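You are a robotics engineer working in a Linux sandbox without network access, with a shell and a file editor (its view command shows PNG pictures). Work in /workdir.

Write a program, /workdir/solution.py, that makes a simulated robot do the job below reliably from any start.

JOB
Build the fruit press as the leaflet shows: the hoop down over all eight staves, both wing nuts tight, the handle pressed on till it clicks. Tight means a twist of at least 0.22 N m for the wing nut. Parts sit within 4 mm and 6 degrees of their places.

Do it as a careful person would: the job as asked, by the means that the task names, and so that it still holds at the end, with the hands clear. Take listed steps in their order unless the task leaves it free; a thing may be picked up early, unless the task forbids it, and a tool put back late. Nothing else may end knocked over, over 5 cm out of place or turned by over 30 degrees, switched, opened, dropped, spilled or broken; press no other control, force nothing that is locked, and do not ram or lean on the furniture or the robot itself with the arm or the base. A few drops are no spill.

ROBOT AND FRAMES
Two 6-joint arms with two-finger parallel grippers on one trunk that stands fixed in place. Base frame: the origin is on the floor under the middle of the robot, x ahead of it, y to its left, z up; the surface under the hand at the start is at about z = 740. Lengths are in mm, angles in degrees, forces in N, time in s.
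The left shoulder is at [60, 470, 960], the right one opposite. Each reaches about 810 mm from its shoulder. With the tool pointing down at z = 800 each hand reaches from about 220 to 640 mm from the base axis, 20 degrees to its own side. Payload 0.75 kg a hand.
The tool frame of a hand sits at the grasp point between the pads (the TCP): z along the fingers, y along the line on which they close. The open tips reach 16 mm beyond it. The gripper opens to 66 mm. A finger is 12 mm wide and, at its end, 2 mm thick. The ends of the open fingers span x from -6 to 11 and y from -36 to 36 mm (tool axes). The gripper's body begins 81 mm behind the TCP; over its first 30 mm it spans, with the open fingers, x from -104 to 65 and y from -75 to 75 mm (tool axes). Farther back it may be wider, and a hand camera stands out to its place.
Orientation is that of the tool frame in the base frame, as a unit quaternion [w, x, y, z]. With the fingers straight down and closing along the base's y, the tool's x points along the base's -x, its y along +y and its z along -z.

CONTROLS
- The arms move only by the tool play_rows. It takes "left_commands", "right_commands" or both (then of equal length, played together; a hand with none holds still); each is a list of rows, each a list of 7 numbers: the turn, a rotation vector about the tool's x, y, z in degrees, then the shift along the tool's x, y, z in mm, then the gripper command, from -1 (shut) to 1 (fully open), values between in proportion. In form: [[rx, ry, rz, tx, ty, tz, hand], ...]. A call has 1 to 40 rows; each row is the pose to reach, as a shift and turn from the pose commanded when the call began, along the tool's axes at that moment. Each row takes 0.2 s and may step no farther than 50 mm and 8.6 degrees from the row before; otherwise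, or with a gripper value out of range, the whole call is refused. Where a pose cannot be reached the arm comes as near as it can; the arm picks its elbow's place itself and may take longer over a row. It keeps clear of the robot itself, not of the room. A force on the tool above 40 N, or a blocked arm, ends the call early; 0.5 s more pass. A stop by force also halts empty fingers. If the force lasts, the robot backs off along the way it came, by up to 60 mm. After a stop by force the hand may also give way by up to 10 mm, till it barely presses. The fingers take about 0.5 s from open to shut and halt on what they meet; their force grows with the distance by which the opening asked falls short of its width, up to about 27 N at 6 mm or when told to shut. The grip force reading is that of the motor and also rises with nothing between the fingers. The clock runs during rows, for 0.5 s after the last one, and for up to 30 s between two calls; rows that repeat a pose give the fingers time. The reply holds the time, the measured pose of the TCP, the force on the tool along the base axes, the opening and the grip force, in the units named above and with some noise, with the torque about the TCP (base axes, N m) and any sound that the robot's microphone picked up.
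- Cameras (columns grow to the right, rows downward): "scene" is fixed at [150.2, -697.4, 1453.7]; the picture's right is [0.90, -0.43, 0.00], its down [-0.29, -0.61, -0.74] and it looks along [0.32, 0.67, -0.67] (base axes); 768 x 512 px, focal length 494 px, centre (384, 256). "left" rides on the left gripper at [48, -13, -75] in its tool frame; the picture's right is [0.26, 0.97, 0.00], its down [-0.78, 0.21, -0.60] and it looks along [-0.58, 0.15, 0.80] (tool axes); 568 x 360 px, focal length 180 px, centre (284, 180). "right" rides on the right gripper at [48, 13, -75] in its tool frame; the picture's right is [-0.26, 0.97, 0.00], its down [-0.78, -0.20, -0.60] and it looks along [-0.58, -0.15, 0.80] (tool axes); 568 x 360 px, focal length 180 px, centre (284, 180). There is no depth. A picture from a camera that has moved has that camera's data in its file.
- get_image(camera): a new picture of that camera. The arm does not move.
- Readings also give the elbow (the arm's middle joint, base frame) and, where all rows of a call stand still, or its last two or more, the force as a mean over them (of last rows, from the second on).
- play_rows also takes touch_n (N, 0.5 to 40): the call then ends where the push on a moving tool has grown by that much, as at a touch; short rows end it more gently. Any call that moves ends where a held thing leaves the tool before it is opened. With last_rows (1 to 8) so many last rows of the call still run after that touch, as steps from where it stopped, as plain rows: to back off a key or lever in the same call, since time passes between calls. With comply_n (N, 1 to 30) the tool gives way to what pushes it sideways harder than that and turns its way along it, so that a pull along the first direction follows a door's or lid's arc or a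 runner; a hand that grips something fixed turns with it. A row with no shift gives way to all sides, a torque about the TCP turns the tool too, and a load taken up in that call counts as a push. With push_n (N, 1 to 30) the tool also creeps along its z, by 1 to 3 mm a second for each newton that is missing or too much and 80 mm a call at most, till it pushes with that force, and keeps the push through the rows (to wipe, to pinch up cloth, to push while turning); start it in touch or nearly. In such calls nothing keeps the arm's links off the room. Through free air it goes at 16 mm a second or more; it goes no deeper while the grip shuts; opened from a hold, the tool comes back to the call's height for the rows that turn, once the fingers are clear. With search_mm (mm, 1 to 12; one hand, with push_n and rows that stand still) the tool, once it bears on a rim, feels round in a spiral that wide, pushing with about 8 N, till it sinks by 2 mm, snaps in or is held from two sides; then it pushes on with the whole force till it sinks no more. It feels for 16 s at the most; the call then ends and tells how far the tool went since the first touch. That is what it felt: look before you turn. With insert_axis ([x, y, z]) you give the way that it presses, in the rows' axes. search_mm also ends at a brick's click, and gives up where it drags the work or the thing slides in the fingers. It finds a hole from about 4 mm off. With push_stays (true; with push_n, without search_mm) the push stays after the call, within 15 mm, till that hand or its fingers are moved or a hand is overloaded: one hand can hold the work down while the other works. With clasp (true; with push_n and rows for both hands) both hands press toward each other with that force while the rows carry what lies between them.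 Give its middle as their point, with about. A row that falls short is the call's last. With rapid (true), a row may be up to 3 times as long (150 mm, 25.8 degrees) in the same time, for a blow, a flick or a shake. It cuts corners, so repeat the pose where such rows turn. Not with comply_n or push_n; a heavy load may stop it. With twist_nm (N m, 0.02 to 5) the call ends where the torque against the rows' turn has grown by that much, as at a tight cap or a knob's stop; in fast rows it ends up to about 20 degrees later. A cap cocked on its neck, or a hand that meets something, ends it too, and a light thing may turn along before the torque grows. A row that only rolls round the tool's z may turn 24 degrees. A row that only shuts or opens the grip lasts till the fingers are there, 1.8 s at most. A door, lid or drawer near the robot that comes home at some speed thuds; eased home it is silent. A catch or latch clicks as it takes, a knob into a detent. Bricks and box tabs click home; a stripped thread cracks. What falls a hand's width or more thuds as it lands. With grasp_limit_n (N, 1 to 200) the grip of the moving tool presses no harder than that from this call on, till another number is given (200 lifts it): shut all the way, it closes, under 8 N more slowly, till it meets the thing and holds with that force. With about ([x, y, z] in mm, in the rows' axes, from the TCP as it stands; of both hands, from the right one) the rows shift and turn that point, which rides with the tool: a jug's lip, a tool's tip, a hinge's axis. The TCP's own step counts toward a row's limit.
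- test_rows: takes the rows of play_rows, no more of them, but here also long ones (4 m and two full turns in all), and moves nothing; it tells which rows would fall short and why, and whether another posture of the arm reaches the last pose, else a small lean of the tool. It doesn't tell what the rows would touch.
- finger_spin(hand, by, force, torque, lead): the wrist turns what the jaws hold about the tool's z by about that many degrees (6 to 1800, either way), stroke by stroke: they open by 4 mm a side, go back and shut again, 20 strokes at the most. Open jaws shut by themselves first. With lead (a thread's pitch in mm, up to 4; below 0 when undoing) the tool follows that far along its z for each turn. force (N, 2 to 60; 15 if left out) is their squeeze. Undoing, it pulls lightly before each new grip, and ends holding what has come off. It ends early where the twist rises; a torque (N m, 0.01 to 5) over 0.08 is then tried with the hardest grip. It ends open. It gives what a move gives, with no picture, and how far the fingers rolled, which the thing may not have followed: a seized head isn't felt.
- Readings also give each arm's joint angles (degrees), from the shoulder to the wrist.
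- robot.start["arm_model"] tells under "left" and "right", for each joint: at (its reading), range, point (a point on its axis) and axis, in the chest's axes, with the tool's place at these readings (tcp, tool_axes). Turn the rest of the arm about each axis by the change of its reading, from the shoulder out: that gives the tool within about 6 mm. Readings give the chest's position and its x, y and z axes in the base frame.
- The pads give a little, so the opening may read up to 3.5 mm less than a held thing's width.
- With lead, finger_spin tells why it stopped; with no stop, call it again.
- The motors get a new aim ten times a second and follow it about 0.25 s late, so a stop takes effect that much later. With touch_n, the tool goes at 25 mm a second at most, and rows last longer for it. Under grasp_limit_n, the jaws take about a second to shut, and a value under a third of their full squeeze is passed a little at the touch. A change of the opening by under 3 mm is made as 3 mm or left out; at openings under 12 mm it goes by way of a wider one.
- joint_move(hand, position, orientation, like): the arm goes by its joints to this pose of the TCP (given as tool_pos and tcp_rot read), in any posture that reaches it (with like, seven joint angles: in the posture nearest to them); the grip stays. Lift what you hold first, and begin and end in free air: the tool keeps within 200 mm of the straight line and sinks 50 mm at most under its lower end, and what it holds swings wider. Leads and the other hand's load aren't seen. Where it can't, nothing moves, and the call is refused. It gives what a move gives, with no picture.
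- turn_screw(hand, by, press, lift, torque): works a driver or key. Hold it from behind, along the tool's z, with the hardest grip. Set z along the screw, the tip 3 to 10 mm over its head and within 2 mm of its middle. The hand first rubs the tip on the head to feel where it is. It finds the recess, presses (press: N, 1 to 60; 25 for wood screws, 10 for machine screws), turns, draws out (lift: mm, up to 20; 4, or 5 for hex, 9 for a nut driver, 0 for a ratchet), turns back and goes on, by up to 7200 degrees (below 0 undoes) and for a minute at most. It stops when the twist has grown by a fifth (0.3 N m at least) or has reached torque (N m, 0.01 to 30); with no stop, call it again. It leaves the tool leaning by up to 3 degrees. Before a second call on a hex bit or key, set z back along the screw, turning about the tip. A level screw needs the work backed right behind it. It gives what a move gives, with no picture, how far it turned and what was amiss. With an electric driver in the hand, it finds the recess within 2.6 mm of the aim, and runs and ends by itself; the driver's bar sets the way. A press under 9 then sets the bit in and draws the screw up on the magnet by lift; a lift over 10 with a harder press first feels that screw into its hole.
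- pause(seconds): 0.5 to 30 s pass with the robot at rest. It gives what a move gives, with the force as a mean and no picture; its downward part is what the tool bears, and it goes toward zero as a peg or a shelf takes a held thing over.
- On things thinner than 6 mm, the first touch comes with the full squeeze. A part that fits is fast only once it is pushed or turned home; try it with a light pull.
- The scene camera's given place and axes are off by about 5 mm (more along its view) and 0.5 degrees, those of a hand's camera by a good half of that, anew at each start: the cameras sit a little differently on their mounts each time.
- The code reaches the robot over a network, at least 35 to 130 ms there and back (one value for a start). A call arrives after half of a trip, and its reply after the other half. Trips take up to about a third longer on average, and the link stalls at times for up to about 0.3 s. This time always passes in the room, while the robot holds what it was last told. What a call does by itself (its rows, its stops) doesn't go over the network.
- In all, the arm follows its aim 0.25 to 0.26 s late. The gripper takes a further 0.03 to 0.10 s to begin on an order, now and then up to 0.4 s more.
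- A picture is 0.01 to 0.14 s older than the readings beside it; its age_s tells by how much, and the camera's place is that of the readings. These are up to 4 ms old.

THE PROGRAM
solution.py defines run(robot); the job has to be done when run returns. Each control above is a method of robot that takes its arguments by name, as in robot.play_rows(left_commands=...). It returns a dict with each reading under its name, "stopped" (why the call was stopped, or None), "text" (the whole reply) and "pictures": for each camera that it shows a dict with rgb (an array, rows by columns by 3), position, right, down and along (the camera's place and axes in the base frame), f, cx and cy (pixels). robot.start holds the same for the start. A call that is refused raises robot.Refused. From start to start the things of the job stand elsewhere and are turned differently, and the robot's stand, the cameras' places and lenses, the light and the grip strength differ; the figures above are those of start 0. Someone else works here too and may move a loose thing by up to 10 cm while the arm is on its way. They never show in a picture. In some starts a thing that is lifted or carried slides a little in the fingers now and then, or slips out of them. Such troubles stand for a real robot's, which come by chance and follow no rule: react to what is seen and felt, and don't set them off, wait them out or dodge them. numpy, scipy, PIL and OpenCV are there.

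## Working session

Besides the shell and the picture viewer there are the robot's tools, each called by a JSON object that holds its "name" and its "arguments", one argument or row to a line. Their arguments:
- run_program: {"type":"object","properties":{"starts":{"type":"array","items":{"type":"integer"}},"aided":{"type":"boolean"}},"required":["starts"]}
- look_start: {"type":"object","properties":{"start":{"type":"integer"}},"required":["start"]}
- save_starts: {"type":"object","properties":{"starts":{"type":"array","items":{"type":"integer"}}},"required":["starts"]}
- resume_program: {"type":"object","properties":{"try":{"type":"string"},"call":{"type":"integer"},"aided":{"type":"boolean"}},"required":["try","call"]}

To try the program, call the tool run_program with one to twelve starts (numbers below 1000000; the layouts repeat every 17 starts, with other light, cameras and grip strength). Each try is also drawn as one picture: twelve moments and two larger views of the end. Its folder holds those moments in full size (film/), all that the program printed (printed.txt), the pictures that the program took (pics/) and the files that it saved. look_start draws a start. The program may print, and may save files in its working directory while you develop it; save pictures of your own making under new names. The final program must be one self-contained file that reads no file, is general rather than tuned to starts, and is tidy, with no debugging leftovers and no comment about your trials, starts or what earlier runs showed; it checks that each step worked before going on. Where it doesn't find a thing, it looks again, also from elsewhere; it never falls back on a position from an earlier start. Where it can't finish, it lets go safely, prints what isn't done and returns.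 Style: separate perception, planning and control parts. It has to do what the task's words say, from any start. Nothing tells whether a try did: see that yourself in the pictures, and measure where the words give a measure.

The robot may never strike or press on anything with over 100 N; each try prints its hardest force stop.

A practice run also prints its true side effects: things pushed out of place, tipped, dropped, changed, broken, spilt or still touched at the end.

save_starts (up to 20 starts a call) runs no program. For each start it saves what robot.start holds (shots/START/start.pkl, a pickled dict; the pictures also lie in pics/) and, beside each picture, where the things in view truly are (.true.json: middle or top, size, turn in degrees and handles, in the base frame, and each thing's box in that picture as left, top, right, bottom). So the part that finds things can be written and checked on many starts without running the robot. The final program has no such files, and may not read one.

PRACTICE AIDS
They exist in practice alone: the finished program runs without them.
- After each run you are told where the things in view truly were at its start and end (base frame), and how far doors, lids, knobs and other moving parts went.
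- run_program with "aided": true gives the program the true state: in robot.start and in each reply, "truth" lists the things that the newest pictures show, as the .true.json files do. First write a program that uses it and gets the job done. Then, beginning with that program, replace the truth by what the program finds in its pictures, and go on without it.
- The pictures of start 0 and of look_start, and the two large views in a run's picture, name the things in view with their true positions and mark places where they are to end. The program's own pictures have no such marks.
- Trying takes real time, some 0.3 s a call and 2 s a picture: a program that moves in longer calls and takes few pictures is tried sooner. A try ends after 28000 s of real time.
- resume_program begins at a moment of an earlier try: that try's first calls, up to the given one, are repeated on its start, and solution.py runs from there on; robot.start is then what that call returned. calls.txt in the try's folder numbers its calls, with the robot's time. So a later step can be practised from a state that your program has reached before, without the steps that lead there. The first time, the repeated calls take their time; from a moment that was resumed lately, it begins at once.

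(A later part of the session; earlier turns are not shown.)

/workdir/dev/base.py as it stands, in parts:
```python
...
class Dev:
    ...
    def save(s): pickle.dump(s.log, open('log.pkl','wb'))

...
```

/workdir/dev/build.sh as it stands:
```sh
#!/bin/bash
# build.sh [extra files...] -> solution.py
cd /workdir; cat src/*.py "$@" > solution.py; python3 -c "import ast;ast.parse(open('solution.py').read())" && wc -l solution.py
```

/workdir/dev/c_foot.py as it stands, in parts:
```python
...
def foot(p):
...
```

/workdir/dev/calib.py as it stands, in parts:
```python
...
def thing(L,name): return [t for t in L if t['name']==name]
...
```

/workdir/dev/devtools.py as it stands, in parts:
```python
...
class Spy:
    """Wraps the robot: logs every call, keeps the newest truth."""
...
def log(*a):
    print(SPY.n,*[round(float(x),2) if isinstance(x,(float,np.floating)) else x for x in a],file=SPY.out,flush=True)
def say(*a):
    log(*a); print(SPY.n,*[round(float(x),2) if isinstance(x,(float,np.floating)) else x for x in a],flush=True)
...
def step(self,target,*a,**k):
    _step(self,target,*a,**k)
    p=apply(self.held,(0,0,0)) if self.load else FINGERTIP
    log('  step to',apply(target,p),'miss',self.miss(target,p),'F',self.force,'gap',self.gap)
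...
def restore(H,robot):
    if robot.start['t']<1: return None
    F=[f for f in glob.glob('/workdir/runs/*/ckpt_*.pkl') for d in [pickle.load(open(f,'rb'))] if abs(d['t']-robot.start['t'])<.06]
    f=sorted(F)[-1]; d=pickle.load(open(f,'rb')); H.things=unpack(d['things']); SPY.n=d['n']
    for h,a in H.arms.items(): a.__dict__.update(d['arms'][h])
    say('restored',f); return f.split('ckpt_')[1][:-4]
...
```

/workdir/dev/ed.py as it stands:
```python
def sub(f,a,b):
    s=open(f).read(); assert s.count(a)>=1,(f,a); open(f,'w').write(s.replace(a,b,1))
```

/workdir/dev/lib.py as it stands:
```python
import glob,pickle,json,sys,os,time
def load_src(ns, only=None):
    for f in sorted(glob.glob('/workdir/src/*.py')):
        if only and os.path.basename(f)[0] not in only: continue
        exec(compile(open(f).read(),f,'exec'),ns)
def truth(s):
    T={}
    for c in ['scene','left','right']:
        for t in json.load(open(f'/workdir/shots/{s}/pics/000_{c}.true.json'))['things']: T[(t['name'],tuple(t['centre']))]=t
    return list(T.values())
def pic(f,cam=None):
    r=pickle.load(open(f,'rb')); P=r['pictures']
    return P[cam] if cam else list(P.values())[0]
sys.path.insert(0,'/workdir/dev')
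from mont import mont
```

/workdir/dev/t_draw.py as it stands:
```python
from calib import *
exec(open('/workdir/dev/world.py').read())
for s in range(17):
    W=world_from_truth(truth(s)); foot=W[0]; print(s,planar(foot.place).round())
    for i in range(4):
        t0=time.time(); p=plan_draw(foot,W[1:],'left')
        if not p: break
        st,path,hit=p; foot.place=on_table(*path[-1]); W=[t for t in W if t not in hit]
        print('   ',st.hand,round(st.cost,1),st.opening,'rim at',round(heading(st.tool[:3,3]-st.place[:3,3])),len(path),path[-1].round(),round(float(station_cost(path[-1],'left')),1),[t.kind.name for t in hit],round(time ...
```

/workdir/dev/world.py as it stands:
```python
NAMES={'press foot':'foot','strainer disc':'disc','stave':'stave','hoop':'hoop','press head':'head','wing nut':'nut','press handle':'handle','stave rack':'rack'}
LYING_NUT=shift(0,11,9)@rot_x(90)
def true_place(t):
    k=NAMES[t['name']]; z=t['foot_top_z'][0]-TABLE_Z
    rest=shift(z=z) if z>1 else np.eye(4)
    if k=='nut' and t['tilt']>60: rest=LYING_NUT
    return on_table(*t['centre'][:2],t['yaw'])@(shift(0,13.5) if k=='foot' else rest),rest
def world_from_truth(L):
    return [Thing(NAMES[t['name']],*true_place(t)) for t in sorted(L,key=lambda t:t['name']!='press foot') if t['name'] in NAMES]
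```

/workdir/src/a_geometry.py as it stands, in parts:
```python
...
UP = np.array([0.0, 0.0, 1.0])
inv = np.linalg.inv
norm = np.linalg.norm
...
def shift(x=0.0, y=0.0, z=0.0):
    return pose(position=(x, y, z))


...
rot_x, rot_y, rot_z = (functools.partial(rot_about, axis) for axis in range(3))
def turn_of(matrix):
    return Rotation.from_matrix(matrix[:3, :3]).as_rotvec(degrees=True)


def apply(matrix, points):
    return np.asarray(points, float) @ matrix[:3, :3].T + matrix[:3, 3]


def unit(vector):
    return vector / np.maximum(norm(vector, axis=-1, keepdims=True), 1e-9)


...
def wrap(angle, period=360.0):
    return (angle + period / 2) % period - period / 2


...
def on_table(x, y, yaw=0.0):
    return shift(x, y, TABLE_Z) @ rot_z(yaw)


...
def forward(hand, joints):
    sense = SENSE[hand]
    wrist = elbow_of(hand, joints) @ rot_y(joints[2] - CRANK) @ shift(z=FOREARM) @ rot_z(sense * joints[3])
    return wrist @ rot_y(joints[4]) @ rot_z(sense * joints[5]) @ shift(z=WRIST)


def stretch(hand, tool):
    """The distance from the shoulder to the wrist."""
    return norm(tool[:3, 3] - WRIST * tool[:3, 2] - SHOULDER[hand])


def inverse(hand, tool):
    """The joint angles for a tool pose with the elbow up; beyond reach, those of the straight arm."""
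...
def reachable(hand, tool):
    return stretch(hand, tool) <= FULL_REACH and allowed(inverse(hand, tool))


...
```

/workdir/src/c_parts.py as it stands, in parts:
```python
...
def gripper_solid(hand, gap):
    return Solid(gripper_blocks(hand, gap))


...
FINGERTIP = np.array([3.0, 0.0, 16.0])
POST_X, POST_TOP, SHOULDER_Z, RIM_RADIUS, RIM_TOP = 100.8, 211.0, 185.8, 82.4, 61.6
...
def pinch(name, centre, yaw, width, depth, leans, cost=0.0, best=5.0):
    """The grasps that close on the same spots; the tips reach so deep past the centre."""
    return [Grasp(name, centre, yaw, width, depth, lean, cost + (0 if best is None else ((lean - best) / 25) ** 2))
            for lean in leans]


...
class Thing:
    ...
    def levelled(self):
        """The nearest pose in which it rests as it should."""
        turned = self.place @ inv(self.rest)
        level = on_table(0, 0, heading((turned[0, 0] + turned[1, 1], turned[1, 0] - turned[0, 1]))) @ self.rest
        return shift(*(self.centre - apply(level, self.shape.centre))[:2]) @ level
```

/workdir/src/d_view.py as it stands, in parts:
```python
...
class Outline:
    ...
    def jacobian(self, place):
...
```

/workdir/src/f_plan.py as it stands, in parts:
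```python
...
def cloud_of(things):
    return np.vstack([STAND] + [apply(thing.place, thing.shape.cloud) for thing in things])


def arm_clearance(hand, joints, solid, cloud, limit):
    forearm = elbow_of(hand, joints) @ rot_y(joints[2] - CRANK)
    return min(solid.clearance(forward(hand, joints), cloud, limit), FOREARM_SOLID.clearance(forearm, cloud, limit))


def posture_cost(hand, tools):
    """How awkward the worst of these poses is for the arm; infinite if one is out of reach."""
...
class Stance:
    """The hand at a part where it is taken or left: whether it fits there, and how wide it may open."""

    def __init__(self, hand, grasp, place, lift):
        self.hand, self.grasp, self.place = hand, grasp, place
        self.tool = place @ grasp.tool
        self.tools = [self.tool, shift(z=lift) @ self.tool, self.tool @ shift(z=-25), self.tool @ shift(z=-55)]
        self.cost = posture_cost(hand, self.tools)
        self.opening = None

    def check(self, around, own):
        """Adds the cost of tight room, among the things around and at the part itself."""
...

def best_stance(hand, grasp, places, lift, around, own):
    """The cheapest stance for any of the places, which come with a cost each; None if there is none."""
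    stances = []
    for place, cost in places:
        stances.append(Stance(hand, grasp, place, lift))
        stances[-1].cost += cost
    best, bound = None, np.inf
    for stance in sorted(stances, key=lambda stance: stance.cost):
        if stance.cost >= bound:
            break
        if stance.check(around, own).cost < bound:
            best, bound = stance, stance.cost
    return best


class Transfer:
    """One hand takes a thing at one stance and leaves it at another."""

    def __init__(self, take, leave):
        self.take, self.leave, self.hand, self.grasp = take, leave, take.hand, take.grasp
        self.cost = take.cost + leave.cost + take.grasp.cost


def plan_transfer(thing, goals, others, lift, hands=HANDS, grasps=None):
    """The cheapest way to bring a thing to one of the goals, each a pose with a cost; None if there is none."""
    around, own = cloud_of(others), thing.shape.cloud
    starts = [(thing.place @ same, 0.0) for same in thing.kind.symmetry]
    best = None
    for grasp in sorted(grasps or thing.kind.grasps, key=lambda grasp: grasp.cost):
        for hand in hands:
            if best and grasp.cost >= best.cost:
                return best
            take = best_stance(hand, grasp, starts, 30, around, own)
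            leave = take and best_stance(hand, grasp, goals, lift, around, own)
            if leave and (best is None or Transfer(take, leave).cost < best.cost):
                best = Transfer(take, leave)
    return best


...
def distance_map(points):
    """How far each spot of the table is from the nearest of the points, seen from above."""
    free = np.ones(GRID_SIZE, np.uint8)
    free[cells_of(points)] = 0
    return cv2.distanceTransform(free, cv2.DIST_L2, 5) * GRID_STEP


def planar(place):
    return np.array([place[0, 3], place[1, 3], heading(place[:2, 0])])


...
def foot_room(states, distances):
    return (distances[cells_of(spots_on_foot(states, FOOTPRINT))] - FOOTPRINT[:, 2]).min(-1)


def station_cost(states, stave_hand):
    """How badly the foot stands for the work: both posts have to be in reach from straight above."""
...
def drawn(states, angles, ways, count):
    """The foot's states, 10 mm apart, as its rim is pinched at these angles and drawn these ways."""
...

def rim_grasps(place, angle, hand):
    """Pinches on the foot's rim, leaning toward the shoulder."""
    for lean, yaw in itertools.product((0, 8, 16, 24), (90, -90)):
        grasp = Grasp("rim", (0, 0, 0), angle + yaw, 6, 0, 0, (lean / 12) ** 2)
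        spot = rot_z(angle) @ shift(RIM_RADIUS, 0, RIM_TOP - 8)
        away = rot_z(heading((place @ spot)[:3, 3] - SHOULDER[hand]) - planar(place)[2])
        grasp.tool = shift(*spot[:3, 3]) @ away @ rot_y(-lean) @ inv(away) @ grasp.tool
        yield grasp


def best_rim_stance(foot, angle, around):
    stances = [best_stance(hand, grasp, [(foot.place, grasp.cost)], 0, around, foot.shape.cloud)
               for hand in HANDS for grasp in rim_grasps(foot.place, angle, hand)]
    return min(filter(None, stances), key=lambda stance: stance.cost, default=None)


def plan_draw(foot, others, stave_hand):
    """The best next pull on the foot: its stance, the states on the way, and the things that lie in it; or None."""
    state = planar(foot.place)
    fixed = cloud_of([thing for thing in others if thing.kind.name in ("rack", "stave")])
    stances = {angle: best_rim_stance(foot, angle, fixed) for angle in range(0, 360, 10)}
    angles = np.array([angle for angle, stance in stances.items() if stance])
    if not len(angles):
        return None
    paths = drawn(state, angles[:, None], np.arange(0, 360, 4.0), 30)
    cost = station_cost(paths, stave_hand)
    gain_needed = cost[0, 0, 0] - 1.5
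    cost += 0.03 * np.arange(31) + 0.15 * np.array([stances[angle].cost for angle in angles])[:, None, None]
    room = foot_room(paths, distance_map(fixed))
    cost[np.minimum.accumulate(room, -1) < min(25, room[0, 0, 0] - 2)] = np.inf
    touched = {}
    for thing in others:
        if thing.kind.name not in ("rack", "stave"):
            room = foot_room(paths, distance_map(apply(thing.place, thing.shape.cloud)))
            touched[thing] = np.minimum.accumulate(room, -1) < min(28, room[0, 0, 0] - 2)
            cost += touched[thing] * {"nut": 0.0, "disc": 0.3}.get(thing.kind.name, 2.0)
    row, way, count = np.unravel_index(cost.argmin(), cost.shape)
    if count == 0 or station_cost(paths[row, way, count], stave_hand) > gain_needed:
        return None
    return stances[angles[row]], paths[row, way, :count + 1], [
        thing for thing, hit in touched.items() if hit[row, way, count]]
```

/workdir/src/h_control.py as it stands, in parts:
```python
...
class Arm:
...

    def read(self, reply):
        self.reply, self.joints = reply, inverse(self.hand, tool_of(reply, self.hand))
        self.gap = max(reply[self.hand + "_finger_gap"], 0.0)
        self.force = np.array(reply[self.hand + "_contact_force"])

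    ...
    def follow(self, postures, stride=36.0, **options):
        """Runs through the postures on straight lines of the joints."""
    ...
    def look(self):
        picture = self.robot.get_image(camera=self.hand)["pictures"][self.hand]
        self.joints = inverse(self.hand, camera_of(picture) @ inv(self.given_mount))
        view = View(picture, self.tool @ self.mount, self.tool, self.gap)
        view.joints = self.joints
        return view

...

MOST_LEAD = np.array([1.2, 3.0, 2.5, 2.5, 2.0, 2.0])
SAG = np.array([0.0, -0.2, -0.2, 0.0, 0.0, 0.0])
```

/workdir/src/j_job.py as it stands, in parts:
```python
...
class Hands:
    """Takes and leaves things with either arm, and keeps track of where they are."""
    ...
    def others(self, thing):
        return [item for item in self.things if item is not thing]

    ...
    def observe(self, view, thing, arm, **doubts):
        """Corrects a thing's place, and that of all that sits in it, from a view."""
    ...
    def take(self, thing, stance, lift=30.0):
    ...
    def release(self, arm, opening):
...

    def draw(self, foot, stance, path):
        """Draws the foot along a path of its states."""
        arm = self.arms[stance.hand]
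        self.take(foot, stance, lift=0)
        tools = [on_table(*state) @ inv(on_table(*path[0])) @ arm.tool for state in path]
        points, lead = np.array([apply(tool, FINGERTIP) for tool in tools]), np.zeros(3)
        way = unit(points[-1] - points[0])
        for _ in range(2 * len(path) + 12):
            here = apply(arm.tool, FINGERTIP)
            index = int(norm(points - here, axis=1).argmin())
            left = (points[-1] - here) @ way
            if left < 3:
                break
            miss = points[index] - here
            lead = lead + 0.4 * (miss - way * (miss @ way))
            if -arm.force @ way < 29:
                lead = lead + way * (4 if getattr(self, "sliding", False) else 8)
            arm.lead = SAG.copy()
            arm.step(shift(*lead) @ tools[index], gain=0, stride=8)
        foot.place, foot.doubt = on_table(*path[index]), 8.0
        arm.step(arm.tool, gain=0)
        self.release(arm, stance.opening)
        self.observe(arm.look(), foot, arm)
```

View /workdir/runs/014_start13/film.png

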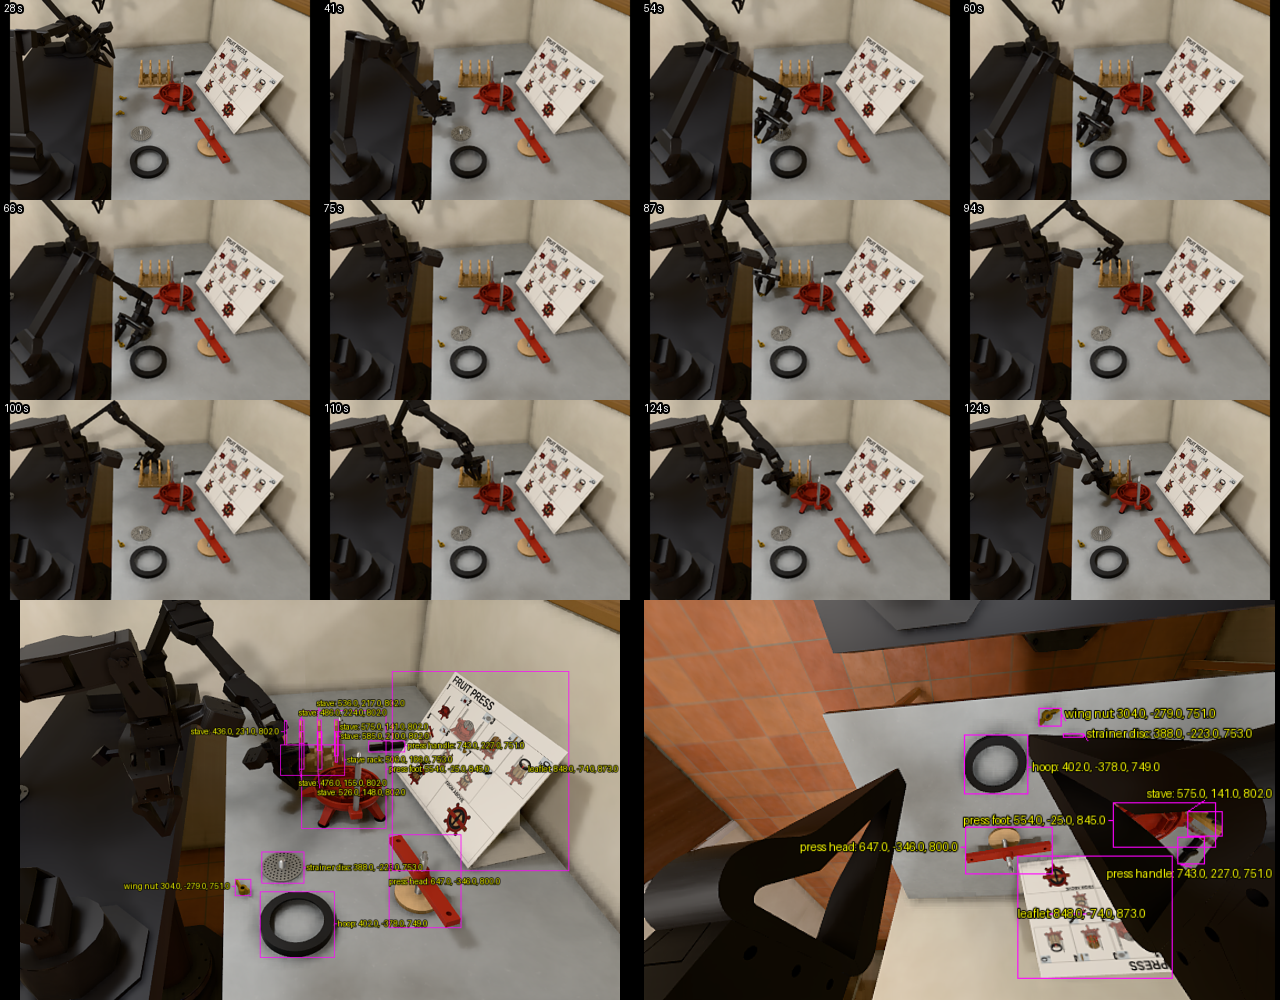

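```bash
cd /workdir && grep -n pause runs/014*/calls.txt; python3 - <<'E'
import sys; sys.path.insert(0,'dev')
from ed import sub
s=open('src/f_plan.py').read()
a=s.index('def rim_grasps'); b=s.index('def plan_draw')
s=s[:a]+'''def best_rim_stance(foot, angle, around):
    grasps = [grasp for yaw in (90, -90) for grasp in pinch(
        "rim", apply(rot_z(angle), (RIM_RADIUS, 0, RIM_TOP - 4)), angle + yaw, 6, 5, range(-30, 31, 10), best=0)]
    stances = [best_stance(hand, grasp, [(foot.place, grasp.cost)], 0, around, foot.shape.cloud)
               for hand in HANDS for grasp in grasps]
    return min(filter(None, stances), key=lambda stance: stance.cost, default=None)


'''+s[b:]
open('src/f_plan.py','w').write(s)
sub('src/a_geometry.py','def stretch(','''def jacobian(hand, joints, point):
    """The shift of a point of the tool (m) and the turn (rad) for each radian of each joint, in the base frame."""
    tool = forward(hand, joints)
    moved = [forward(hand, joints + step) for step in 0.01 * np.eye(6)]
    return np.array([[*(apply(new, point) - apply(tool, point)) / 1000, *np.radians(turn_of(new @ inv(tool)))]
                     for new in moved]).T / np.radians(0.01)


def stretch(''')
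E
cat > dev/e9.py <<'E'
def run(robot):
    robot=Spy(robot); H=Hands(robot); at=restore(H,robot); foot=H.things[0]
    p=plan_draw(foot,H.others(foot),'left')
    say('draw',p[0].hand,p[0].grasp.lean,p[0].cost,p[1][-1],[t.kind.name for t in p[2]])
    H.take(foot,p[0],lift=0); a=H.arms[p[0].hand]; q0=a.aim.copy(); R=[]
    for j in range(6):
        for d in (1.5,3,0,-1.5,-3,0):
            a.follow([q0+np.eye(6)[j]*d*(0.7,1,1,1.5,1.5,2)[j]]*3)
            w=np.r_[a.force,a.reply[a.hand+'_wrist_torque']]
            R.append(np.r_[a.aim-a.joints,jacobian(a.hand,a.joints,(0,0,0)).T@w]); log(j,d,R[-1].round(2).tolist(),a.force,a.gap)
    R=np.array(R); np.save('R.npy',R)
    for j in range(6):
        c=np.polyfit(R[:,j],R[:,6+j],1); say(j,c.round(3).tolist(),np.std(R[:,6+j]-np.polyval(c,R[:,j])))
E
dev/build.sh dev/devtools.py dev/e9.py
```

```text
20:20 30.1 s pause
72:72 103.3 s pause
1378 solution.py
```

{"name": "resume_program", "arguments": {
  "try": "014_start13",
  "call": 72,
  "aided": true
}}

```text
start 13: the program crashed; ended at 103 s after 0 calls; force stops 0; side effects: none; picture: runs/015_start13/film.png
truly, at the start (base frame, mm): press foot middle [565.0, -31.0, 845.0], turned -90.0 degrees; strainer disc middle [388.0, -223.0, 753.0], turned -101.0 degrees; stave middle [436.0, 231.0, 802.0], turned -98.0 degrees; stave middle [486.0, 224.0, 802.0], turned -98.0 degrees; stave middle [536.0, 217.0, 802.0], turned -98.0 degrees; stave middle [585.0, 210.0, 802.0], turned -98.0 degrees; stave middle [427.0, 162.0, 802.0], turned -98.0 degrees; stave middle [476.0, 155.0, 802.0], turned -98.0 degrees; stave middle [526.0, 148.0, 802.0], turned -98.0 degrees; stave middle [575.0, 141.0, 802.0], turned -98.0 degrees; hoop middle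 [402.0, -378.0, 749.0], turned 178.0 degrees; press head middle [647.0, -346.0, 800.0], turned -81.0 degrees; wing nut middle [302.0, -81.0, 749.0], turned -2.0 degrees; wing nut middle [315.0, 42.0, 749.0], turned 147.0 degrees; press handle middle [743.0, 227.0, 751.0], turned -88.0 degrees; stave rack middle [506.0, 186.0, 753.0], turned -98.0 degrees
truly, at the end (base frame, mm): press foot middle [565.0, -31.0, 845.0], turned -90.0 degrees; strainer disc middle [388.0, -223.0, 753.0], turned -101.0 degrees; stave middle [436.0, 231.0, 802.0], turned -98.0 degrees; stave middle [486.0, 224.0, 802.0], turned -98.0 degrees; stave middle [536.0, 217.0, 802.0], turned -98.0 degrees; stave middle [585.0, 210.0, 802.0], turned -98.0 degrees; stave middle [427.0, 162.0, 802.0], turned -98.0 degrees; stave middle [476.0, 155.0, 802.0], turned -98.0 degrees; stave middle [526.0, 148.0, 802.0], turned -98.0 degrees; stave middle [575.0, 141.0, 802.0], turned -98.0 degrees; hoop middle [402.0, -378.0, 749.0], turned 178.0 degrees; press head middle [647.0, -346.0, 800.0], turned -81.0 degrees; wing nut middle [304.0, -279.0, 751.0], turned -52.0 degrees; wing nut middle [405.0, 359.0, 751.0], turned -108.0 degrees; press handle middle [743.0, 227.0, 751.0], turned -88.0 degrees; stave rack middle [506.0, 186.0, 753.0], turned -98.0 degrees
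72 restored /workdir/runs/014_start13/ckpt_nuts.pkl
Traceback (most recent call last):
  File "solution.py", line 1369, in run
    say('draw',p[0].hand,p[0].grasp.lean,p[0].cost,p[1][-1],[t.kind.name for t in p[2]])
               ~^^^
TypeError: 'NoneType' object is not subscriptable
```

```bash
cd /workdir/dev && cat > t_rim.py <<'E'
from calib import *
exec(open('/workdir/dev/world.py').read())
for s in map(int,sys.argv[1:]):
    W=world_from_truth(truth(s)); foot=W[0]; print(s,planar(foot.place).round())
    fixed=cloud_of([t for t in W if t.kind.name in('rack','stave')])
    for angle in range(0,360,10):
        st=best_rim_stance(foot,angle,fixed)
        if st: print('  ',angle,round(wrap(angle+planar(foot.place)[2])),st.hand,st.grasp.lean,round(st.cost,1),st.opening)
E
python3 t_rim.py 13 5; python3 t_draw.py
```

```text
13 [578. -31. -90.]
5 [ 630. -114.  -81.]
   220 139 right -30 8.0 16
   310 -131 right -10 6.9 16
0 [527. -43.  98.]
    right 5.6 16 rim at -169 19 [354. -14.  84.] 1.4 ['disc', 'nut'] 2.6
1 [454.  -5. -79.]
    left 5.4 16 rim at 153 11 [363.  -1. -65.] 0.1 ['nut'] 4.5
2 [454. -38. -90.]
    left 5.9 16 rim at 142 13 [356. -42. -67.] 2.1 ['nut'] 4.3
3 [469.  -7. -86.]
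    left 5.4 16 rim at 146 14 [354.   1. -66.] 0.0 ['disc', 'nut'] 3.9
4 [508.  -9. -92.]
    left 6.8 16 rim at 140 18 [359.   1. -65.] 0.0 ['nut'] 2.7
5 [ 630. -114.  -81.]
    right 8.0 16 rim at 145 31 [350. -57. -52.] 3.9 ['disc', 'nut'] 1.0
    left 5.1 16 rim at 75 5 [354. -17. -51.] 0.3 ['nut'] 6.2
6 [519. -57. 101.]
    right 6.7 16 rim at 154 18 [358. -43. 120.] 2.4 ['disc'] 2.7
7 [507. -57. -85.]
    right 5.1 16 rim at -137 22 [ 355.   -4. -131.] 8.3 ['nut'] 2.8
    right 5.5 16 rim at -4 6 [ 355.   26. -117.] 4.8 [] 6.3
    right 5.1 16 rim at -169 8 [357. -18. -98.] 1.7 [] 6.1
8 [ 443.  -85. -170.]
    right 5.6 16 rim at -77 18 [ 347.  -40. -216.] 2.9 ['nut'] 4.1
    right 6.7 16 rim at -171 4 [358. -23. 136.] 1.3 [] 6.8
9 [508. -52. -94.]
    right 7.2 16 rim at 131 20 [354. -48. -56.] 2.7 ['nut', 'nut'] 2.4
    right 5.1 16 rim at -108 6 [357.  -1. -62.] 0.0 [] 5.4
10 [499. -38. -87.]
    right 7.7 16 rim at 138 17 [360.  -9. -62.] 0.2 ['disc', 'nut'] 2.6
11 [536.  -9.  37.]
    left 6.9 16 rim at 82 28 [353.   3. 105.] 0.1 ['disc', 'nut'] 1.8
12 [568. -78. 102.]
    right 7.0 16 rim at 155 23 [357. -53. 121.] 3.4 ['disc', 'nut'] 1.5
    right 5.1 16 rim at -112 6 [353. -10. 111.] 0.1 ['nut'] 5.5
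13 [578. -31. -90.]
14 [508. -60.  69.]
    right 6.9 16 rim at 115 20 [362.  -3. 105.] 0.1 ['disc', 'nut'] 2.4
15 [ 598. -108. -113.]
    right 8.1 16 rim at 113 31 [353. -40. -61.] 1.8 ['disc', 'nut', 'nut'] 1.5
16 [523. -18. -84.]
    right 5.7 16 rim at -136 21 [ 356.   -8. -121.] 4.7 ['nut', 'nut'] 2.4
    right 6.4 16 rim at 6 6 [ 352.   21. -107.] 3.1 [] 5.7
    right 5.1 16 rim at -159 6 [355. -10. -93.] 1.1 [] 5.5
```

```bash
cd /workdir && python3 - <<'E'
import sys; sys.path.insert(0,'dev')
from ed import sub
s=open('src/f_plan.py').read()
a=s.index('def best_rim_stance'); b=s.index('def plan_draw')
s=s[:a]+'''def best_rim_stance(foot, angle, around):
    """The best pinch on the foot's rim at this angle; one that is skew to the rim slips more easily."""
    stances = []
    for skew, yaw in itertools.product((0, 7, 14, 21), (90, -90)):
        for grasp in pinch("rim", (0, 0, 0), yaw, 6, 5, range(-30, 31, 10), (skew / 6) ** 2, best=0):
            grasp.tool = rot_z(angle) @ shift(RIM_RADIUS, 0, RIM_TOP - 4) @ rot_y(skew) @ grasp.tool
            stances += [Stance(hand, grasp, foot.place, 0, grasp.cost) for hand in HANDS]
    return cheapest(stances, around, foot.shape.cloud)


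'''+s[b:]
a=s.index('def best_stance'); b=s.index('class Transfer')
s=s[:a]+'''def cheapest(stances, around, own):
    """The cheapest of the stances that the hand has room for; None if there is none."""
    best, bound = None, np.inf
    for stance in sorted(stances, key=lambda stance: stance.cost):
        if stance.cost >= bound:
            break
        if stance.check(around, own).cost < bound:
            best, bound = stance, stance.cost
    return best


'''+s[b:]
s=s.replace('''    def __init__(self, hand, grasp, place, lift):
        self.hand, self.grasp, self.place = hand, grasp, place''','''    def __init__(self, hand, grasp, place, lift, cost=0.0):
        self.hand, self.grasp, self.place = hand, grasp, place''').replace("self.cost = posture_cost(hand, self.tools)","self.cost = cost + posture_cost(hand, self.tools)")
s=s.replace('''    starts = [(thing.place @ same, 0.0) for same in thing.kind.symmetry]
''','').replace('''take = best_stance(hand, grasp, starts, 30, around, own)''','''take = cheapest([Stance(hand, grasp, thing.place @ same, 30) for same in thing.kind.symmetry], around, own)''').replace('''best_stance(hand, grasp, goals, lift, around, own)''','''cheapest([Stance(hand, grasp, goal, lift, cost) for goal, cost in goals], around, own)''')
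open('src/f_plan.py','w').write(s)
E
cd dev; sed -i 's/st.grasp.lean,round/st.grasp.lean,round(st.grasp.cost,1),round/' t_rim.py; python3 t_rim.py 13; timeout 500 python3 t_draw.py
```

```text
13 [578. -31. -90.]
   210 120 left 30 6.9 11.5 16
   220 130 right -30 2.8 8.4 16
   230 140 left 0 5.4 10.2 16
   240 150 left 10 5.6 10.6 16
   250 160 right 30 6.9 12.9 16
   290 -160 left 30 6.9 12.9 16
   300 -150 right 10 1.5 6.9 16
   310 -140 right 0 1.4 5.4 16
   320 -130 right -10 1.5 5.8 16
   330 -120 right 30 2.8 8.6 16
   340 -110 right -10 12.4 18.0 16
```

```bash
cd /workdir && pgrep -af "t_draw|t_rim"; sed -n '/^def cheapest/,/^def alike/p' src/f_plan.py; cd dev; time python3 t_rim.py 0 | tail -3
```

```text
def cheapest(stances, around, own):
    """The cheapest of the stances that the hand has room for; None if there is none."""
    best, bound = None, np.inf
    for stance in sorted(stances, key=lambda stance: stance.cost):
        if stance.cost >= bound:
            break
        if stance.check(around, own).cost < bound:
            best, bound = stance, stance.cost
    return best


class Transfer:
    """One hand takes a thing at one stance and leaves it at another."""

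    def __init__(self, take, leave):
        self.take, self.leave, self.hand, self.grasp = take, leave, take.hand, take.grasp
        self.cost = take.cost + leave.cost + take.grasp.cost


def plan_transfer(thing, goals, others, lift, hands=HANDS, grasps=None):
    """The cheapest way to bring a thing to one of the goals, each a pose with a cost; None if there is none."""
    around, own = cloud_of(others), thing.shape.cloud
    best = None
    for grasp in sorted(grasps or thing.kind.grasps, key=lambda grasp: grasp.cost):
        for hand in hands:
            if best and grasp.cost >= best.cost:
                return best
            take = cheapest([Stance(hand, grasp, thing.place @ same, 30) for same in thing.kind.symmetry], around, own)
            leave = take and cheapest([Stance(hand, grasp, goal, lift, cost) for goal, cost in goals], around, own)
            if leave and (best is None or Transfer(take, leave).cost < best.cost):
                best = Transfer(take, leave)
    return best


def alike(kind, place):
   140 -122 right -10 1.5 5.5 16
   150 -112 right 30 2.8 8.6 16
   160 -102 right -10 12.4 18.3 16
real	0m9.678s
user	0m15.706s
sys	0m0.235s
```

```bash
cd /workdir && python3 - <<'E'
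import sys; sys.path.insert(0,'dev')
from ed import sub
s=open('src/f_plan.py').read()
a=s.index('def plan_draw')
s=s[:a]+'''def plan_draw(foot, others, stave_hand):
    """The best next pull on the foot: its stance, the states on the way, and the things that lie in it; or None."""
    state, angles = planar(foot.place), np.arange(0, 360, 10.0)
    fixed = cloud_of([thing for thing in others if thing.kind.name in ("rack", "stave")])
    paths = drawn(state, angles[:, None], np.arange(0, 360, 4.0), 30)
    cost = station_cost(paths, stave_hand)
    cost[cost > cost[0, 0, 0] - 1.5] = np.inf
    cost += 0.03 * np.arange(31)
    room = foot_room(paths, distance_map(fixed))
    cost[np.minimum.accumulate(room, -1) < min(25, room[0, 0, 0] - 2)] = np.inf
    touched = {}
    for thing in others:
        if thing.kind.name not in ("rack", "stave"):
            room = foot_room(paths, distance_map(apply(thing.place, thing.shape.cloud)))
            touched[thing] = np.minimum.accumulate(room, -1) < min(28, room[0, 0, 0] - 2)
            cost += touched[thing] * {"nut": 0.0, "disc": 0.3}.get(thing.kind.name, 2.0)
    best, bound = None, np.inf
    for row in np.argsort(cost.min((1, 2))):
        way, count = np.unravel_index(cost[row].argmin(), cost[row].shape)
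        if cost[row, way, count] + 2 >= bound:
            break
        stance = best_rim_stance(foot, angles[row], fixed)
        if stance and cost[row, way, count] + 0.4 * stance.cost < bound:
            bound = cost[row, way, count] + 0.4 * stance.cost
            best = stance, paths[row, way, :count + 1], [thing for thing in touched if touched[thing][row, way, count]]
    return best
'''
s=s.replace('''    best, bound = None, np.inf
    for stance in sorted(stances, key=lambda stance: stance.cost):
        if stance.cost >= bound:
            break
''','''    best, bound, patience = None, np.inf, 6
    for stance in sorted(stances, key=lambda stance: stance.cost):
        patience -= best is not None
        if stance.cost >= bound or patience < 0:
            break
''')
open('src/f_plan.py','w').write(s)
E
cd dev; sed -i '1i import os; os.environ["OMP_NUM_THREADS"]=os.environ["OPENBLAS_NUM_THREADS"]="1"' lib.py; sed -i "s/st.hand,round(st.cost,1)/st.hand,round(st.grasp.cost,1),round(st.cost,1)/" t_draw.py; timeout 300 python3 -u t_draw.py
```

```text
0 [527. -43.  98.]
    left 1.5 6.2 16 rim at 149 19 [357.   1. 112.] 0.0 ['disc', 'nut'] 1.6
1 [454.  -5. -79.]
    left 0.0 5.4 16 rim at 153 11 [363.  -1. -65.] 0.1 ['nut'] 1.5
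2 [454. -38. -90.]
    left 1.4 4.6 16 rim at 142 13 [356. -42. -67.] 2.1 ['nut'] 3.0
3 [469.  -7. -86.]
    left 0.0 5.4 16 rim at 146 14 [354.   1. -66.] 0.0 ['disc', 'nut'] 1.8
4 [508.  -9. -92.]
    left 1.4 4.6 16 rim at 140 18 [359.   1. -65.] 0.0 ['nut'] 0.4
5 [ 630. -114.  -81.]
    right 2.0 6.7 16 rim at 154 30 [353. -50. -63.] 2.9 ['disc', 'nut'] 0.6
    right 0.0 5.4 16 rim at -11 6 [355. -20. -49.] 0.5 [] 3.1
6 [519. -57. 101.]
    right 0.2 6.7 16 rim at 154 18 [358. -43. 120.] 2.4 ['disc'] 2.1
7 [507. -57. -85.]
    left 1.5 6.0 16 rim at 146 17 [361.   0. -75.] 0.1 ['nut'] 1.5
8 [ 443.  -85. -170.]
    right 1.4 5.1 16 rim at -92 18 [ 348.  -40. -216.] 2.6 ['nut'] 1.0
    left 1.4 6.4 16 rim at -174 5 [361. -18. 133.] 1.0 [] 4.7
9 [508. -52. -94.]
    right 2.8 8.3 16 rim at 118 21 [351. -37. -52.] 1.6 ['nut', 'nut'] 1.4
    right 0.0 5.1 16 rim at -104 4 [355.  -8. -54.] 0.1 [] 10.1
10 [499. -38. -87.]
    left 1.4 4.9 16 rim at 145 17 [353. -13. -67.] 0.2 ['disc', 'nut'] 0.6
11 [536.  -9.  37.]
    left 1.5 5.5 16 rim at 90 27 [356.  -5. 101.] 0.2 ['disc', 'nut'] 0.7
12 [568. -78. 102.]
    right 1.4 4.9 16 rim at 180 23 [352. -45.  93.] 2.8 ['disc', 'nut'] 1.0
    right 1.4 4.6 16 rim at -35 4 [349. -24. 100.] 1.2 ['nut'] 3.1
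13 [578. -31. -90.]
    right 2.8 8.4 16 rim at 136 26 [357.  -4. -53.] 0.4 ['nut', 'nut'] 1.8
14 [508. -60.  69.]
    left 1.5 5.8 16 rim at 122 20 [352.  -3. 100.] 0.3 ['disc', 'nut'] 1.7
15 [ 598. -108. -113.]
    right 1.4 8.1 16 rim at 113 31 [353. -40. -61.] 1.8 ['disc', 'nut', 'nut'] 0.5
16 [523. -18. -84.]
    left 1.4 5.0 16 rim at 148 19 [357.  -1. -62.] 0.0 ['nut', 'nut'] 0.5
```

```bash
cd /workdir && dev/build.sh dev/devtools.py dev/e9.py
```

```text
1377 solution.py
```

{"name": "resume_program", "arguments": {
  "try": "014_start13",
  "call": 72,
  "aided": true
}}

```text
start 13: the program ran to its end; ended at 166 s after 47 calls; force stops 0; side effects: fp foot is still touched; picture: runs/016_start13/film.png
truly, at the start (base frame, mm): press foot middle [565.0, -31.0, 845.0], turned -90.0 degrees; strainer disc middle [388.0, -223.0, 753.0], turned -101.0 degrees; stave middle [436.0, 231.0, 802.0], turned -98.0 degrees; stave middle [486.0, 224.0, 802.0], turned -98.0 degrees; stave middle [536.0, 217.0, 802.0], turned -98.0 degrees; stave middle [585.0, 210.0, 802.0], turned -98.0 degrees; stave middle [427.0, 162.0, 802.0], turned -98.0 degrees; stave middle [476.0, 155.0, 802.0], turned -98.0 degrees; stave middle [526.0, 148.0, 802.0], turned -98.0 degrees; stave middle [575.0, 141.0, 802.0], turned -98.0 degrees; hoop middle [402.0, -378.0, 749.0], turned 178.0 degrees; press head middle [647.0, -346.0, 800.0], turned -81.0 degrees; wing nut middle [302.0, -81.0, 749.0], turned -2.0 degrees; wing nut middle [315.0, 42.0, 749.0], turned 147.0 degrees; press handle middle [743.0, 227.0, 751.0], turned -88.0 degrees; stave rack middle [506.0, 186.0, 753.0], turned -98.0 degrees
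truly, at the end (base frame, mm): press foot middle [566.0, -30.0, 845.0], turned -90.0 degrees; strainer disc middle [388.0, -223.0, 753.0], turned -101.0 degrees; stave middle [436.0, 231.0, 802.0], turned -98.0 degrees; stave middle [486.0, 224.0, 802.0], turned -98.0 degrees; stave middle [536.0, 217.0, 802.0], turned -98.0 degrees; stave middle [585.0, 210.0, 802.0], turned -98.0 degrees; stave middle [427.0, 162.0, 802.0], turned -98.0 degrees; stave middle [476.0, 155.0, 802.0], turned -98.0 degrees; stave middle [526.0, 148.0, 802.0], turned -98.0 degrees; stave middle [575.0, 141.0, 802.0], turned -98.0 degrees; hoop middle [402.0, -378.0, 749.0], turned 178.0 degrees; press head middle [647.0, -346.0, 800.0], turned -81.0 degrees; wing nut middle [304.0, -279.0, 751.0], turned -52.0 degrees; wing nut middle [405.0, 359.0, 751.0], turned -108.0 degrees; press handle middle [743.0, 227.0, 751.0], turned -88.0 degrees; stave rack middle [506.0, 186.0, 753.0], turned -98.0 degrees
72 restored /workdir/runs/014_start13/ckpt_nuts.pkl
72 draw right -30 8.27 [357.3  -6.4 -52.5] []
119 0 [-1.316, -0.004] 0.39
119 1 [-3.463, -5.439] 1.71
119 2 [-0.935, -2.4] 2.03
119 3 [-0.511, 0.089] 0.16
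119 4 [-1.107, -0.561] 0.82
119 5 [-0.151, 0.211] 0.07
```

```bash
cd /workdir && tail -50 runs/016*/log.txt; python3 - <<'E'
import numpy as np,glob
R=np.load(glob.glob('/workdir/runs/016*/R.npy')[0])
for j in range(6):
    r=R[6*j:6*j+6]; c=np.polyfit(r[:,j],r[:,6+j],1); print(j,c.round(2),np.std(r[:,6+j]-np.polyval(c,r[:,j])).round(2))
E
```

```text
72 restored /workdir/runs/014_start13/ckpt_nuts.pkl
72 draw right -30 8.27 [357.3  -6.4 -52.5] []
76 track foot 0.73 1004 moved [2.1 3.4 0.7] [-0.2  0.1  0.2] 0.08
77   step to [518.5  27.6 815.4] miss [-3.8  1.8 -3.3] F [-7.1 -7.9  1.1] gap 15.8
78   step to [518.5  27.6 815.4] miss [-1.2  2.1 -2.4] F [-2.3 -0.5  0.1] gap 15.8
79 track foot 0.76 884 moved [-0.4 -0.4  0.3] [-0.2  0.3 -0.3] 0.06
80   step to [525.   30.8 802.8] miss [-1.1 -0.7  0.8] F [-7.2 -7.9  1.1] gap 15.8
81   step to [529.4  33.2 794.1] miss [-0.9  0.3  0.9] F [-6.8 -9.4  1.9] gap 15.8
84 0 1.5 [1.04, -0.7, 0.26, 0.08, -0.47, -0.65, -1.82, -1.93, 0.24, -0.11, 1.0, 0.35] [-4.5 -8.2  4.5] 6.5
85 0 3 [2.14, -0.71, 0.31, -0.21, -0.48, -0.3, -2.2, -3.45, -2.1, -0.21, -0.44, 0.32] [ 3.  -1.1  5. ] 6.5
86 0 0 [0.05, -0.75, 0.37, -0.18, -0.53, -0.45, -0.78, -2.05, -0.03, 0.01, 0.79, 0.24] [-4.5 -6.1  4.5] 6.5
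87 0 -1.5 [-0.97, -0.74, 0.32, -0.27, -0.43, -0.49, 1.43, -4.64, -2.17, 0.44, -0.23, 0.27] [-3.9 -0.7  7.5] 6.5
88 0 -3 [-2.04, -0.84, 0.5, -0.16, -0.58, -0.56, 2.7, -4.84, -2.58, 0.59, -0.58, 0.2] [-4.   1.9  7.4] 6.5
89 0 0 [0.04, -0.59, -0.06, 0.02, -0.04, -0.86, 0.14, -4.99, -3.58, 0.18, -1.28, 0.29] [3.2 4.1 6.5] 6.5
90 1 1.5 [0.02, 0.74, 0.31, 0.02, -0.39, -0.83, -0.37, -7.87, -2.41, 0.03, 0.86, 0.36] [ -9.1 -10.   14.4] 6.5
91 1 3 [0.05, 2.26, 0.15, -0.03, -0.06, -0.66, 0.22, -15.35, -7.29, -0.22, -0.59, 0.37] [-6.6 -5.8 24.9] 6.5
92 1 0 [0.0, -0.65, 0.07, 0.15, -0.18, -0.94, 0.84, -4.76, -3.67, 0.2, -1.51, 0.22] [3.2 5.6 5.8] 6.5
93 1 -1.5 [0.04, -1.97, -0.25, -0.01, 0.04, -0.74, 0.06, -0.15, -1.96, 0.18, -1.81, 0.24] [ 7.6  8.6 -2.5] 6.5
94 1 -3 [0.07, -3.41, -0.32, -0.15, 0.02, -0.87, -0.46, 5.49, 0.99, 0.32, -1.32, 0.27] [  9.1   9.1 -11.3] 6.5
95 1 0 [0.12, -0.18, -0.93, -0.2, 0.75, -0.75, -0.24, -6.12, -4.75, 0.13, -1.92, 0.4] [5.5 5.9 7.4] 6.5
96 2 1.5 [0.09, 0.31, -0.58, 0.17, 1.84, -0.99, 0.06, -3.75, -3.02, 0.07, -1.52, 0.3] [2.5 3.2 3.9] 6.5
97 2 3 [0.08, 0.3, 0.93, 0.26, 1.8, -0.9, 0.45, -7.72, -8.0, 0.02, -4.39, 0.33] [14.1 16.4  6.4] 6.5
98 2 0 [0.09, 0.07, -1.48, 0.02, 1.22, -0.86, 0.07, -2.92, -2.81, 0.24, -1.41, 0.32] [4.6 5.5 2.8] 6.5
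99 2 -1.5 [0.08, -0.64, -1.38, -0.26, -0.31, -0.9, 0.21, -3.78, -2.13, 0.42, -0.38, 0.44] [-0.3  0.8  5.8] 6.3
100 2 -3 [0.08, -0.91, -2.12, -0.51, -1.14, -0.69, -0.73, 0.28, 2.46, 0.31, 2.43, 0.32] [ -8.9 -10.5   3.1] 6.3
101 2 0 [0.06, -0.33, -0.52, -0.11, 0.26, -0.67, 0.16, -5.21, -3.98, 0.06, -1.63, 0.29] [3.9 5.  6.3] 6.5
102 3 1.5 [0.46, -0.15, -0.76, 0.38, 0.62, -0.69, -0.36, -6.39, -4.57, -0.15, -1.69, 0.24] [4.1 4.1 8.2] 6.1
103 3 3 [0.95, -0.05, -0.77, 0.47, 0.73, -0.39, -1.65, -5.41, -3.28, -0.39, -0.88, 0.21] [ 2.3 -0.6  7.7] 5.7
104 3 0 [0.22, -0.23, -0.64, -0.76, 0.37, -0.57, -0.16, -2.65, -1.21, 0.36, -0.09, 0.37] [-1.4 -1.4  4.3] 6.3
105 3 -1.5 [-0.34, -0.43, -0.5, -0.45, 0.12, -0.86, 0.44, -1.39, 0.12, 0.55, 0.63, 0.35] [-4.7 -3.7  3.3] 6.9
106 3 -3 [-0.66, -0.52, -0.52, -1.2, 0.04, -0.66, 1.21, -2.02, -1.19, 0.73, -0.32, 0.45] [-1.4  1.7  3. ] 7.3
107 3 0 [0.02, -0.51, -0.19, 0.08, -0.02, -0.65, -0.05, -4.2, -2.41, 0.1, -0.51, 0.25] [0.1 0.4 6.3] 6.5
108 4 1.5 [0.05, -0.48, -0.12, -0.14, 1.96, -0.48, -0.05, -1.61, -2.43, 0.1, -1.82, 0.24] [ 5.6  6.1 -0.1] 6.5
109 4 3 [-0.18, -0.43, 0.44, -0.08, 1.45, -0.68, 0.05, -3.35, -4.19, 0.04, -2.72, 0.26] [ 9.1 10.2  1.6] 6.3
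110 4 0 [-0.07, -0.42, 0.23, -0.43, -2.51, -0.22, 0.26, -7.46, -1.68, 0.16, 1.67, 0.33] [-10.9 -10.4  15. ] 6.3
111 4 -1.5 [0.07, -0.36, -0.36, -0.4, -2.56, -0.48, -0.12, -6.21, -0.65, 0.18, 2.1, 0.32] [-11.7 -12.1  13.6] 6.3
112 4 -3 [0.18, -0.66, -0.23, -0.32, -3.03, -0.62, -0.55, -3.86, 1.16, 0.3, 2.84, 0.37] [-13.4 -14.8  10.8] 6.5
113 4 0 [0.12, -0.76, 0.12, -0.2, 0.8, -0.56, -1.0, -0.38, -0.69, 0.23, -0.54, 0.38] [ 2.6  1.  -0.3] 6.5
114 5 1.5 [0.1, -0.79, 0.24, -0.18, 0.65, -0.06, -0.25, -1.14, -0.78, 0.18, -0.42, 0.22] [ 0.2 -0.2  1.2] 6.1
115 5 3 [0.01, -0.81, 0.22, 0.16, 0.69, -0.64, 0.76, -4.59, -4.56, 0.12, -2.51, 0.14] [7.4 9.6 4. ] 5.5
116 5 0 [0.07, -0.78, 0.23, -0.08, 0.51, -0.9, -0.77, -0.87, -1.59, 0.23, -1.12, 0.39] [ 5.2  4.4 -0.3] 6.5
117 5 -1.5 [0.14, -0.82, 0.35, -0.42, 0.38, -0.9, -0.38, -0.9, -1.09, 0.32, -0.78, 0.44] [2.  1.9 0.2] 7.1
118 5 -3 [0.14, -0.77, 0.2, -0.28, 0.51, -1.07, -0.4, -2.29, -1.98, 0.25, -1.06, 0.48] [2.3 2.3 2.1] 7.8
119 5 0 [0.1, -0.83, 0.39, -0.31, 0.22, -0.34, -0.02, -3.1, -2.9, 0.07, -1.52, 0.19] [4.7 5.2 2.9] 6.5
119 0 [-1.316, -0.004] 0.39
119 1 [-3.463, -5.439] 1.71
119 2 [-0.935, -2.4] 2.03
119 3 [-0.511, 0.089] 0.16
119 4 [-1.107, -0.561] 0.82
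119 5 [-0.151, 0.211] 0.07
0 [-1.26 -0.04] 0.43
1 [-3.52 -6.68] 0.69
2 [-2.97 -5.46] 1.07
3 [-0.6   0.05] 0.14
4 [-0.96 -0.37] 0.53
5 [-0.29  0.12] 0.08
```

```bash
cd /workdir && python3 - <<'E'
import sys; sys.path.insert(0,'dev')
from ed import sub
s=open('src/j_job.py').read()
a=s.index('    def draw(')
s=s[:a]+'''    def draw(self, foot, stance, path):
        """Draws the foot by its rim toward the end of a path, as far as the hand has room."""
        arm, around = self.arms[stance.hand], cloud_of(self.others(foot))
        self.take(foot, stance, lift=0)
        start = apply(arm.tool, FINGERTIP)
        course = (apply(on_table(*path[-1]) @ stance.grasp.tool, FINGERTIP) - start) * (1, 1, 0)
        way, pull = unit(course), 10.0
        for _ in range(2 * len(path) + 10):
            gone = (apply(arm.tool, FINGERTIP) - start) @ way
            tool = foot.levelled() @ stance.grasp.tool
            tool = shift(*start + way * min(gone + 12, norm(course)) - apply(tool, FINGERTIP)) @ tool
            if gone > norm(course) - 4 or not reachable(arm.hand, shift(z=40) @ tool) or arm_clearance(
                    arm.hand, inverse(arm.hand, tool), gripper_solid(arm.hand, stance.opening), around, 8) < 2:
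                break
            arm.lead = SAG + arm.lead_for(pull * way - 2 * UP)
            arm.step(tool, gain=0, stride=12)
            pull = np.clip(pull + 0.3 * (10 + gone - (apply(arm.tool, FINGERTIP) - start) @ way), 0, 30)
            foot.place, foot.doubt = arm.tool @ arm.held, 3.0
            self.observe(arm.look(), foot, arm, turns=2.0)
            arm.held = inv(arm.tool) @ foot.place
        arm.lead = SAG.copy()
        arm.step(tool, gain=0)
        self.release(arm, stance.opening)
        foot.doubt = 5.0
        self.observe(arm.look(), foot, arm)
'''
open('src/j_job.py','w').write(s)
sub('src/h_control.py','''    def read(self, reply):''','''    def lead_for(self, force):
        """How far the aims have to lead the joints for the fingertips to push with this force."""
        return jacobian(self.hand, self.joints, FINGERTIP)[:3].T @ force / STIFFNESS

    def read(self, reply):''')
sub('src/h_control.py','MOST_LEAD = ','STIFFNESS = np.array([1.35, 3.5, 2.8, 0.6, 0.8, 0.3])\nMOST_LEAD = ')
E
dev/build.sh dev/devtools.py dev/e8.py
```

```text
1421 solution.py
```

{"name": "resume_program", "arguments": {
  "try": "014_start13",
  "call": 72,
  "aided": true
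}}

```text
start 13: the program crashed; ended at 166 s after 53 calls; force stops 0; side effects: fp foot is still touched; picture: runs/017_start13/film.png
truly, at the start (base frame, mm): press foot middle [565.0, -31.0, 845.0], turned -90.0 degrees; strainer disc middle [388.0, -223.0, 753.0], turned -101.0 degrees; stave middle [436.0, 231.0, 802.0], turned -98.0 degrees; stave middle [486.0, 224.0, 802.0], turned -98.0 degrees; stave middle [536.0, 217.0, 802.0], turned -98.0 degrees; stave middle [585.0, 210.0, 802.0], turned -98.0 degrees; stave middle [427.0, 162.0, 802.0], turned -98.0 degrees; stave middle [476.0, 155.0, 802.0], turned -98.0 degrees; stave middle [526.0, 148.0, 802.0], turned -98.0 degrees; stave middle [575.0, 141.0, 802.0], turned -98.0 degrees; hoop middle [402.0, -378.0, 749.0], turned 178.0 degrees; press head middle [647.0, -346.0, 800.0], turned -81.0 degrees; wing nut middle [302.0, -81.0, 749.0], turned -2.0 degrees; wing nut middle [315.0, 42.0, 749.0], turned 147.0 degrees; press handle middle [743.0, 227.0, 751.0], turned -88.0 degrees; stave rack middle [506.0, 186.0, 753.0], turned -98.0 degrees
truly, at the end (base frame, mm): press foot middle [532.0, -25.0, 845.0], turned -83.0 degrees; strainer disc middle [388.0, -223.0, 753.0], turned -101.0 degrees; stave middle [436.0, 231.0, 802.0], turned -98.0 degrees; stave middle [486.0, 224.0, 802.0], turned -98.0 degrees; stave middle [536.0, 217.0, 802.0], turned -98.0 degrees; stave middle [585.0, 210.0, 802.0], turned -98.0 degrees; stave middle [427.0, 162.0, 802.0], turned -98.0 degrees; stave middle [476.0, 155.0, 802.0], turned -98.0 degrees; stave middle [526.0, 148.0, 802.0], turned -98.0 degrees; stave middle [575.0, 141.0, 802.0], turned -98.0 degrees; hoop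 middle [402.0, -378.0, 749.0], turned 178.0 degrees; press head middle [647.0, -346.0, 800.0], turned -81.0 degrees; wing nut middle [304.0, -279.0, 751.0], turned -52.0 degrees; wing nut middle [405.0, 359.0, 751.0], turned -108.0 degrees; press handle middle [743.0, 227.0, 751.0], turned -88.0 degrees; stave rack middle [506.0, 186.0, 753.0], turned -98.0 degrees
72 restored /workdir/runs/014_start13/ckpt_nuts.pkl
72 draw right [357.3  -6.4 -52.5] []
99 [568.8 -32.  -83.5] [([555.0, -35.0, 845.0], -83.0, 0)]
99 draw left [361.2  -2.9 -61.4] []
Traceback (most recent call last):
  File "solution.py", line 1409, in run
    say('draw',p[0].hand,p[1][-1],[t.kind.name for t in p[2]]); H.draw(foot,*p[:2]); say(planar(foot.place),tr('foot'))
                                                                ~~~~~~^^^^^^^^^^^^^
  File "solution.py", line 1301, in draw
    arm.step(tool, gain=0, stride=12)
    ~~~~~~~~^^^^^^^^^^^^^^^^^^^^^^^^^
  File "solution.py", line 1353, in step
    _step(self,target,*a,**k)
    ~~~~~^^^^^^^^^^^^^^^^^^^^
  File "solution.py", line 1078, in step
    self.follow([np.maximum(aim, (-999, -999, CRANK + 6, -999, 5, -999)) for aim in line], stride, **options)
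    ~~~~~~~~~~~^^^^^^^^^^^^^^^^^^^^^^^^^^^^^^^^^^^^^^^^^^^^^^^^^^^^^^^^^^^^^^^^^^^^^^^^^^^^^^^^^^^^^^^^^^^^^^
  File "solution.py", line 1071, in follow
    self.play(aims, **options)
    ~~~~~~~~~^^^^^^^^^^^^^^^^^
  File "solution.py", line 1057, in play
    raise Stopped(reply["stopped"] or "a pose was out of reach")
<run_path>.Stopped: stopped in row 1 (left hand): the arm was blocked (hand on something outside); the commanded pose is now the measured one
```

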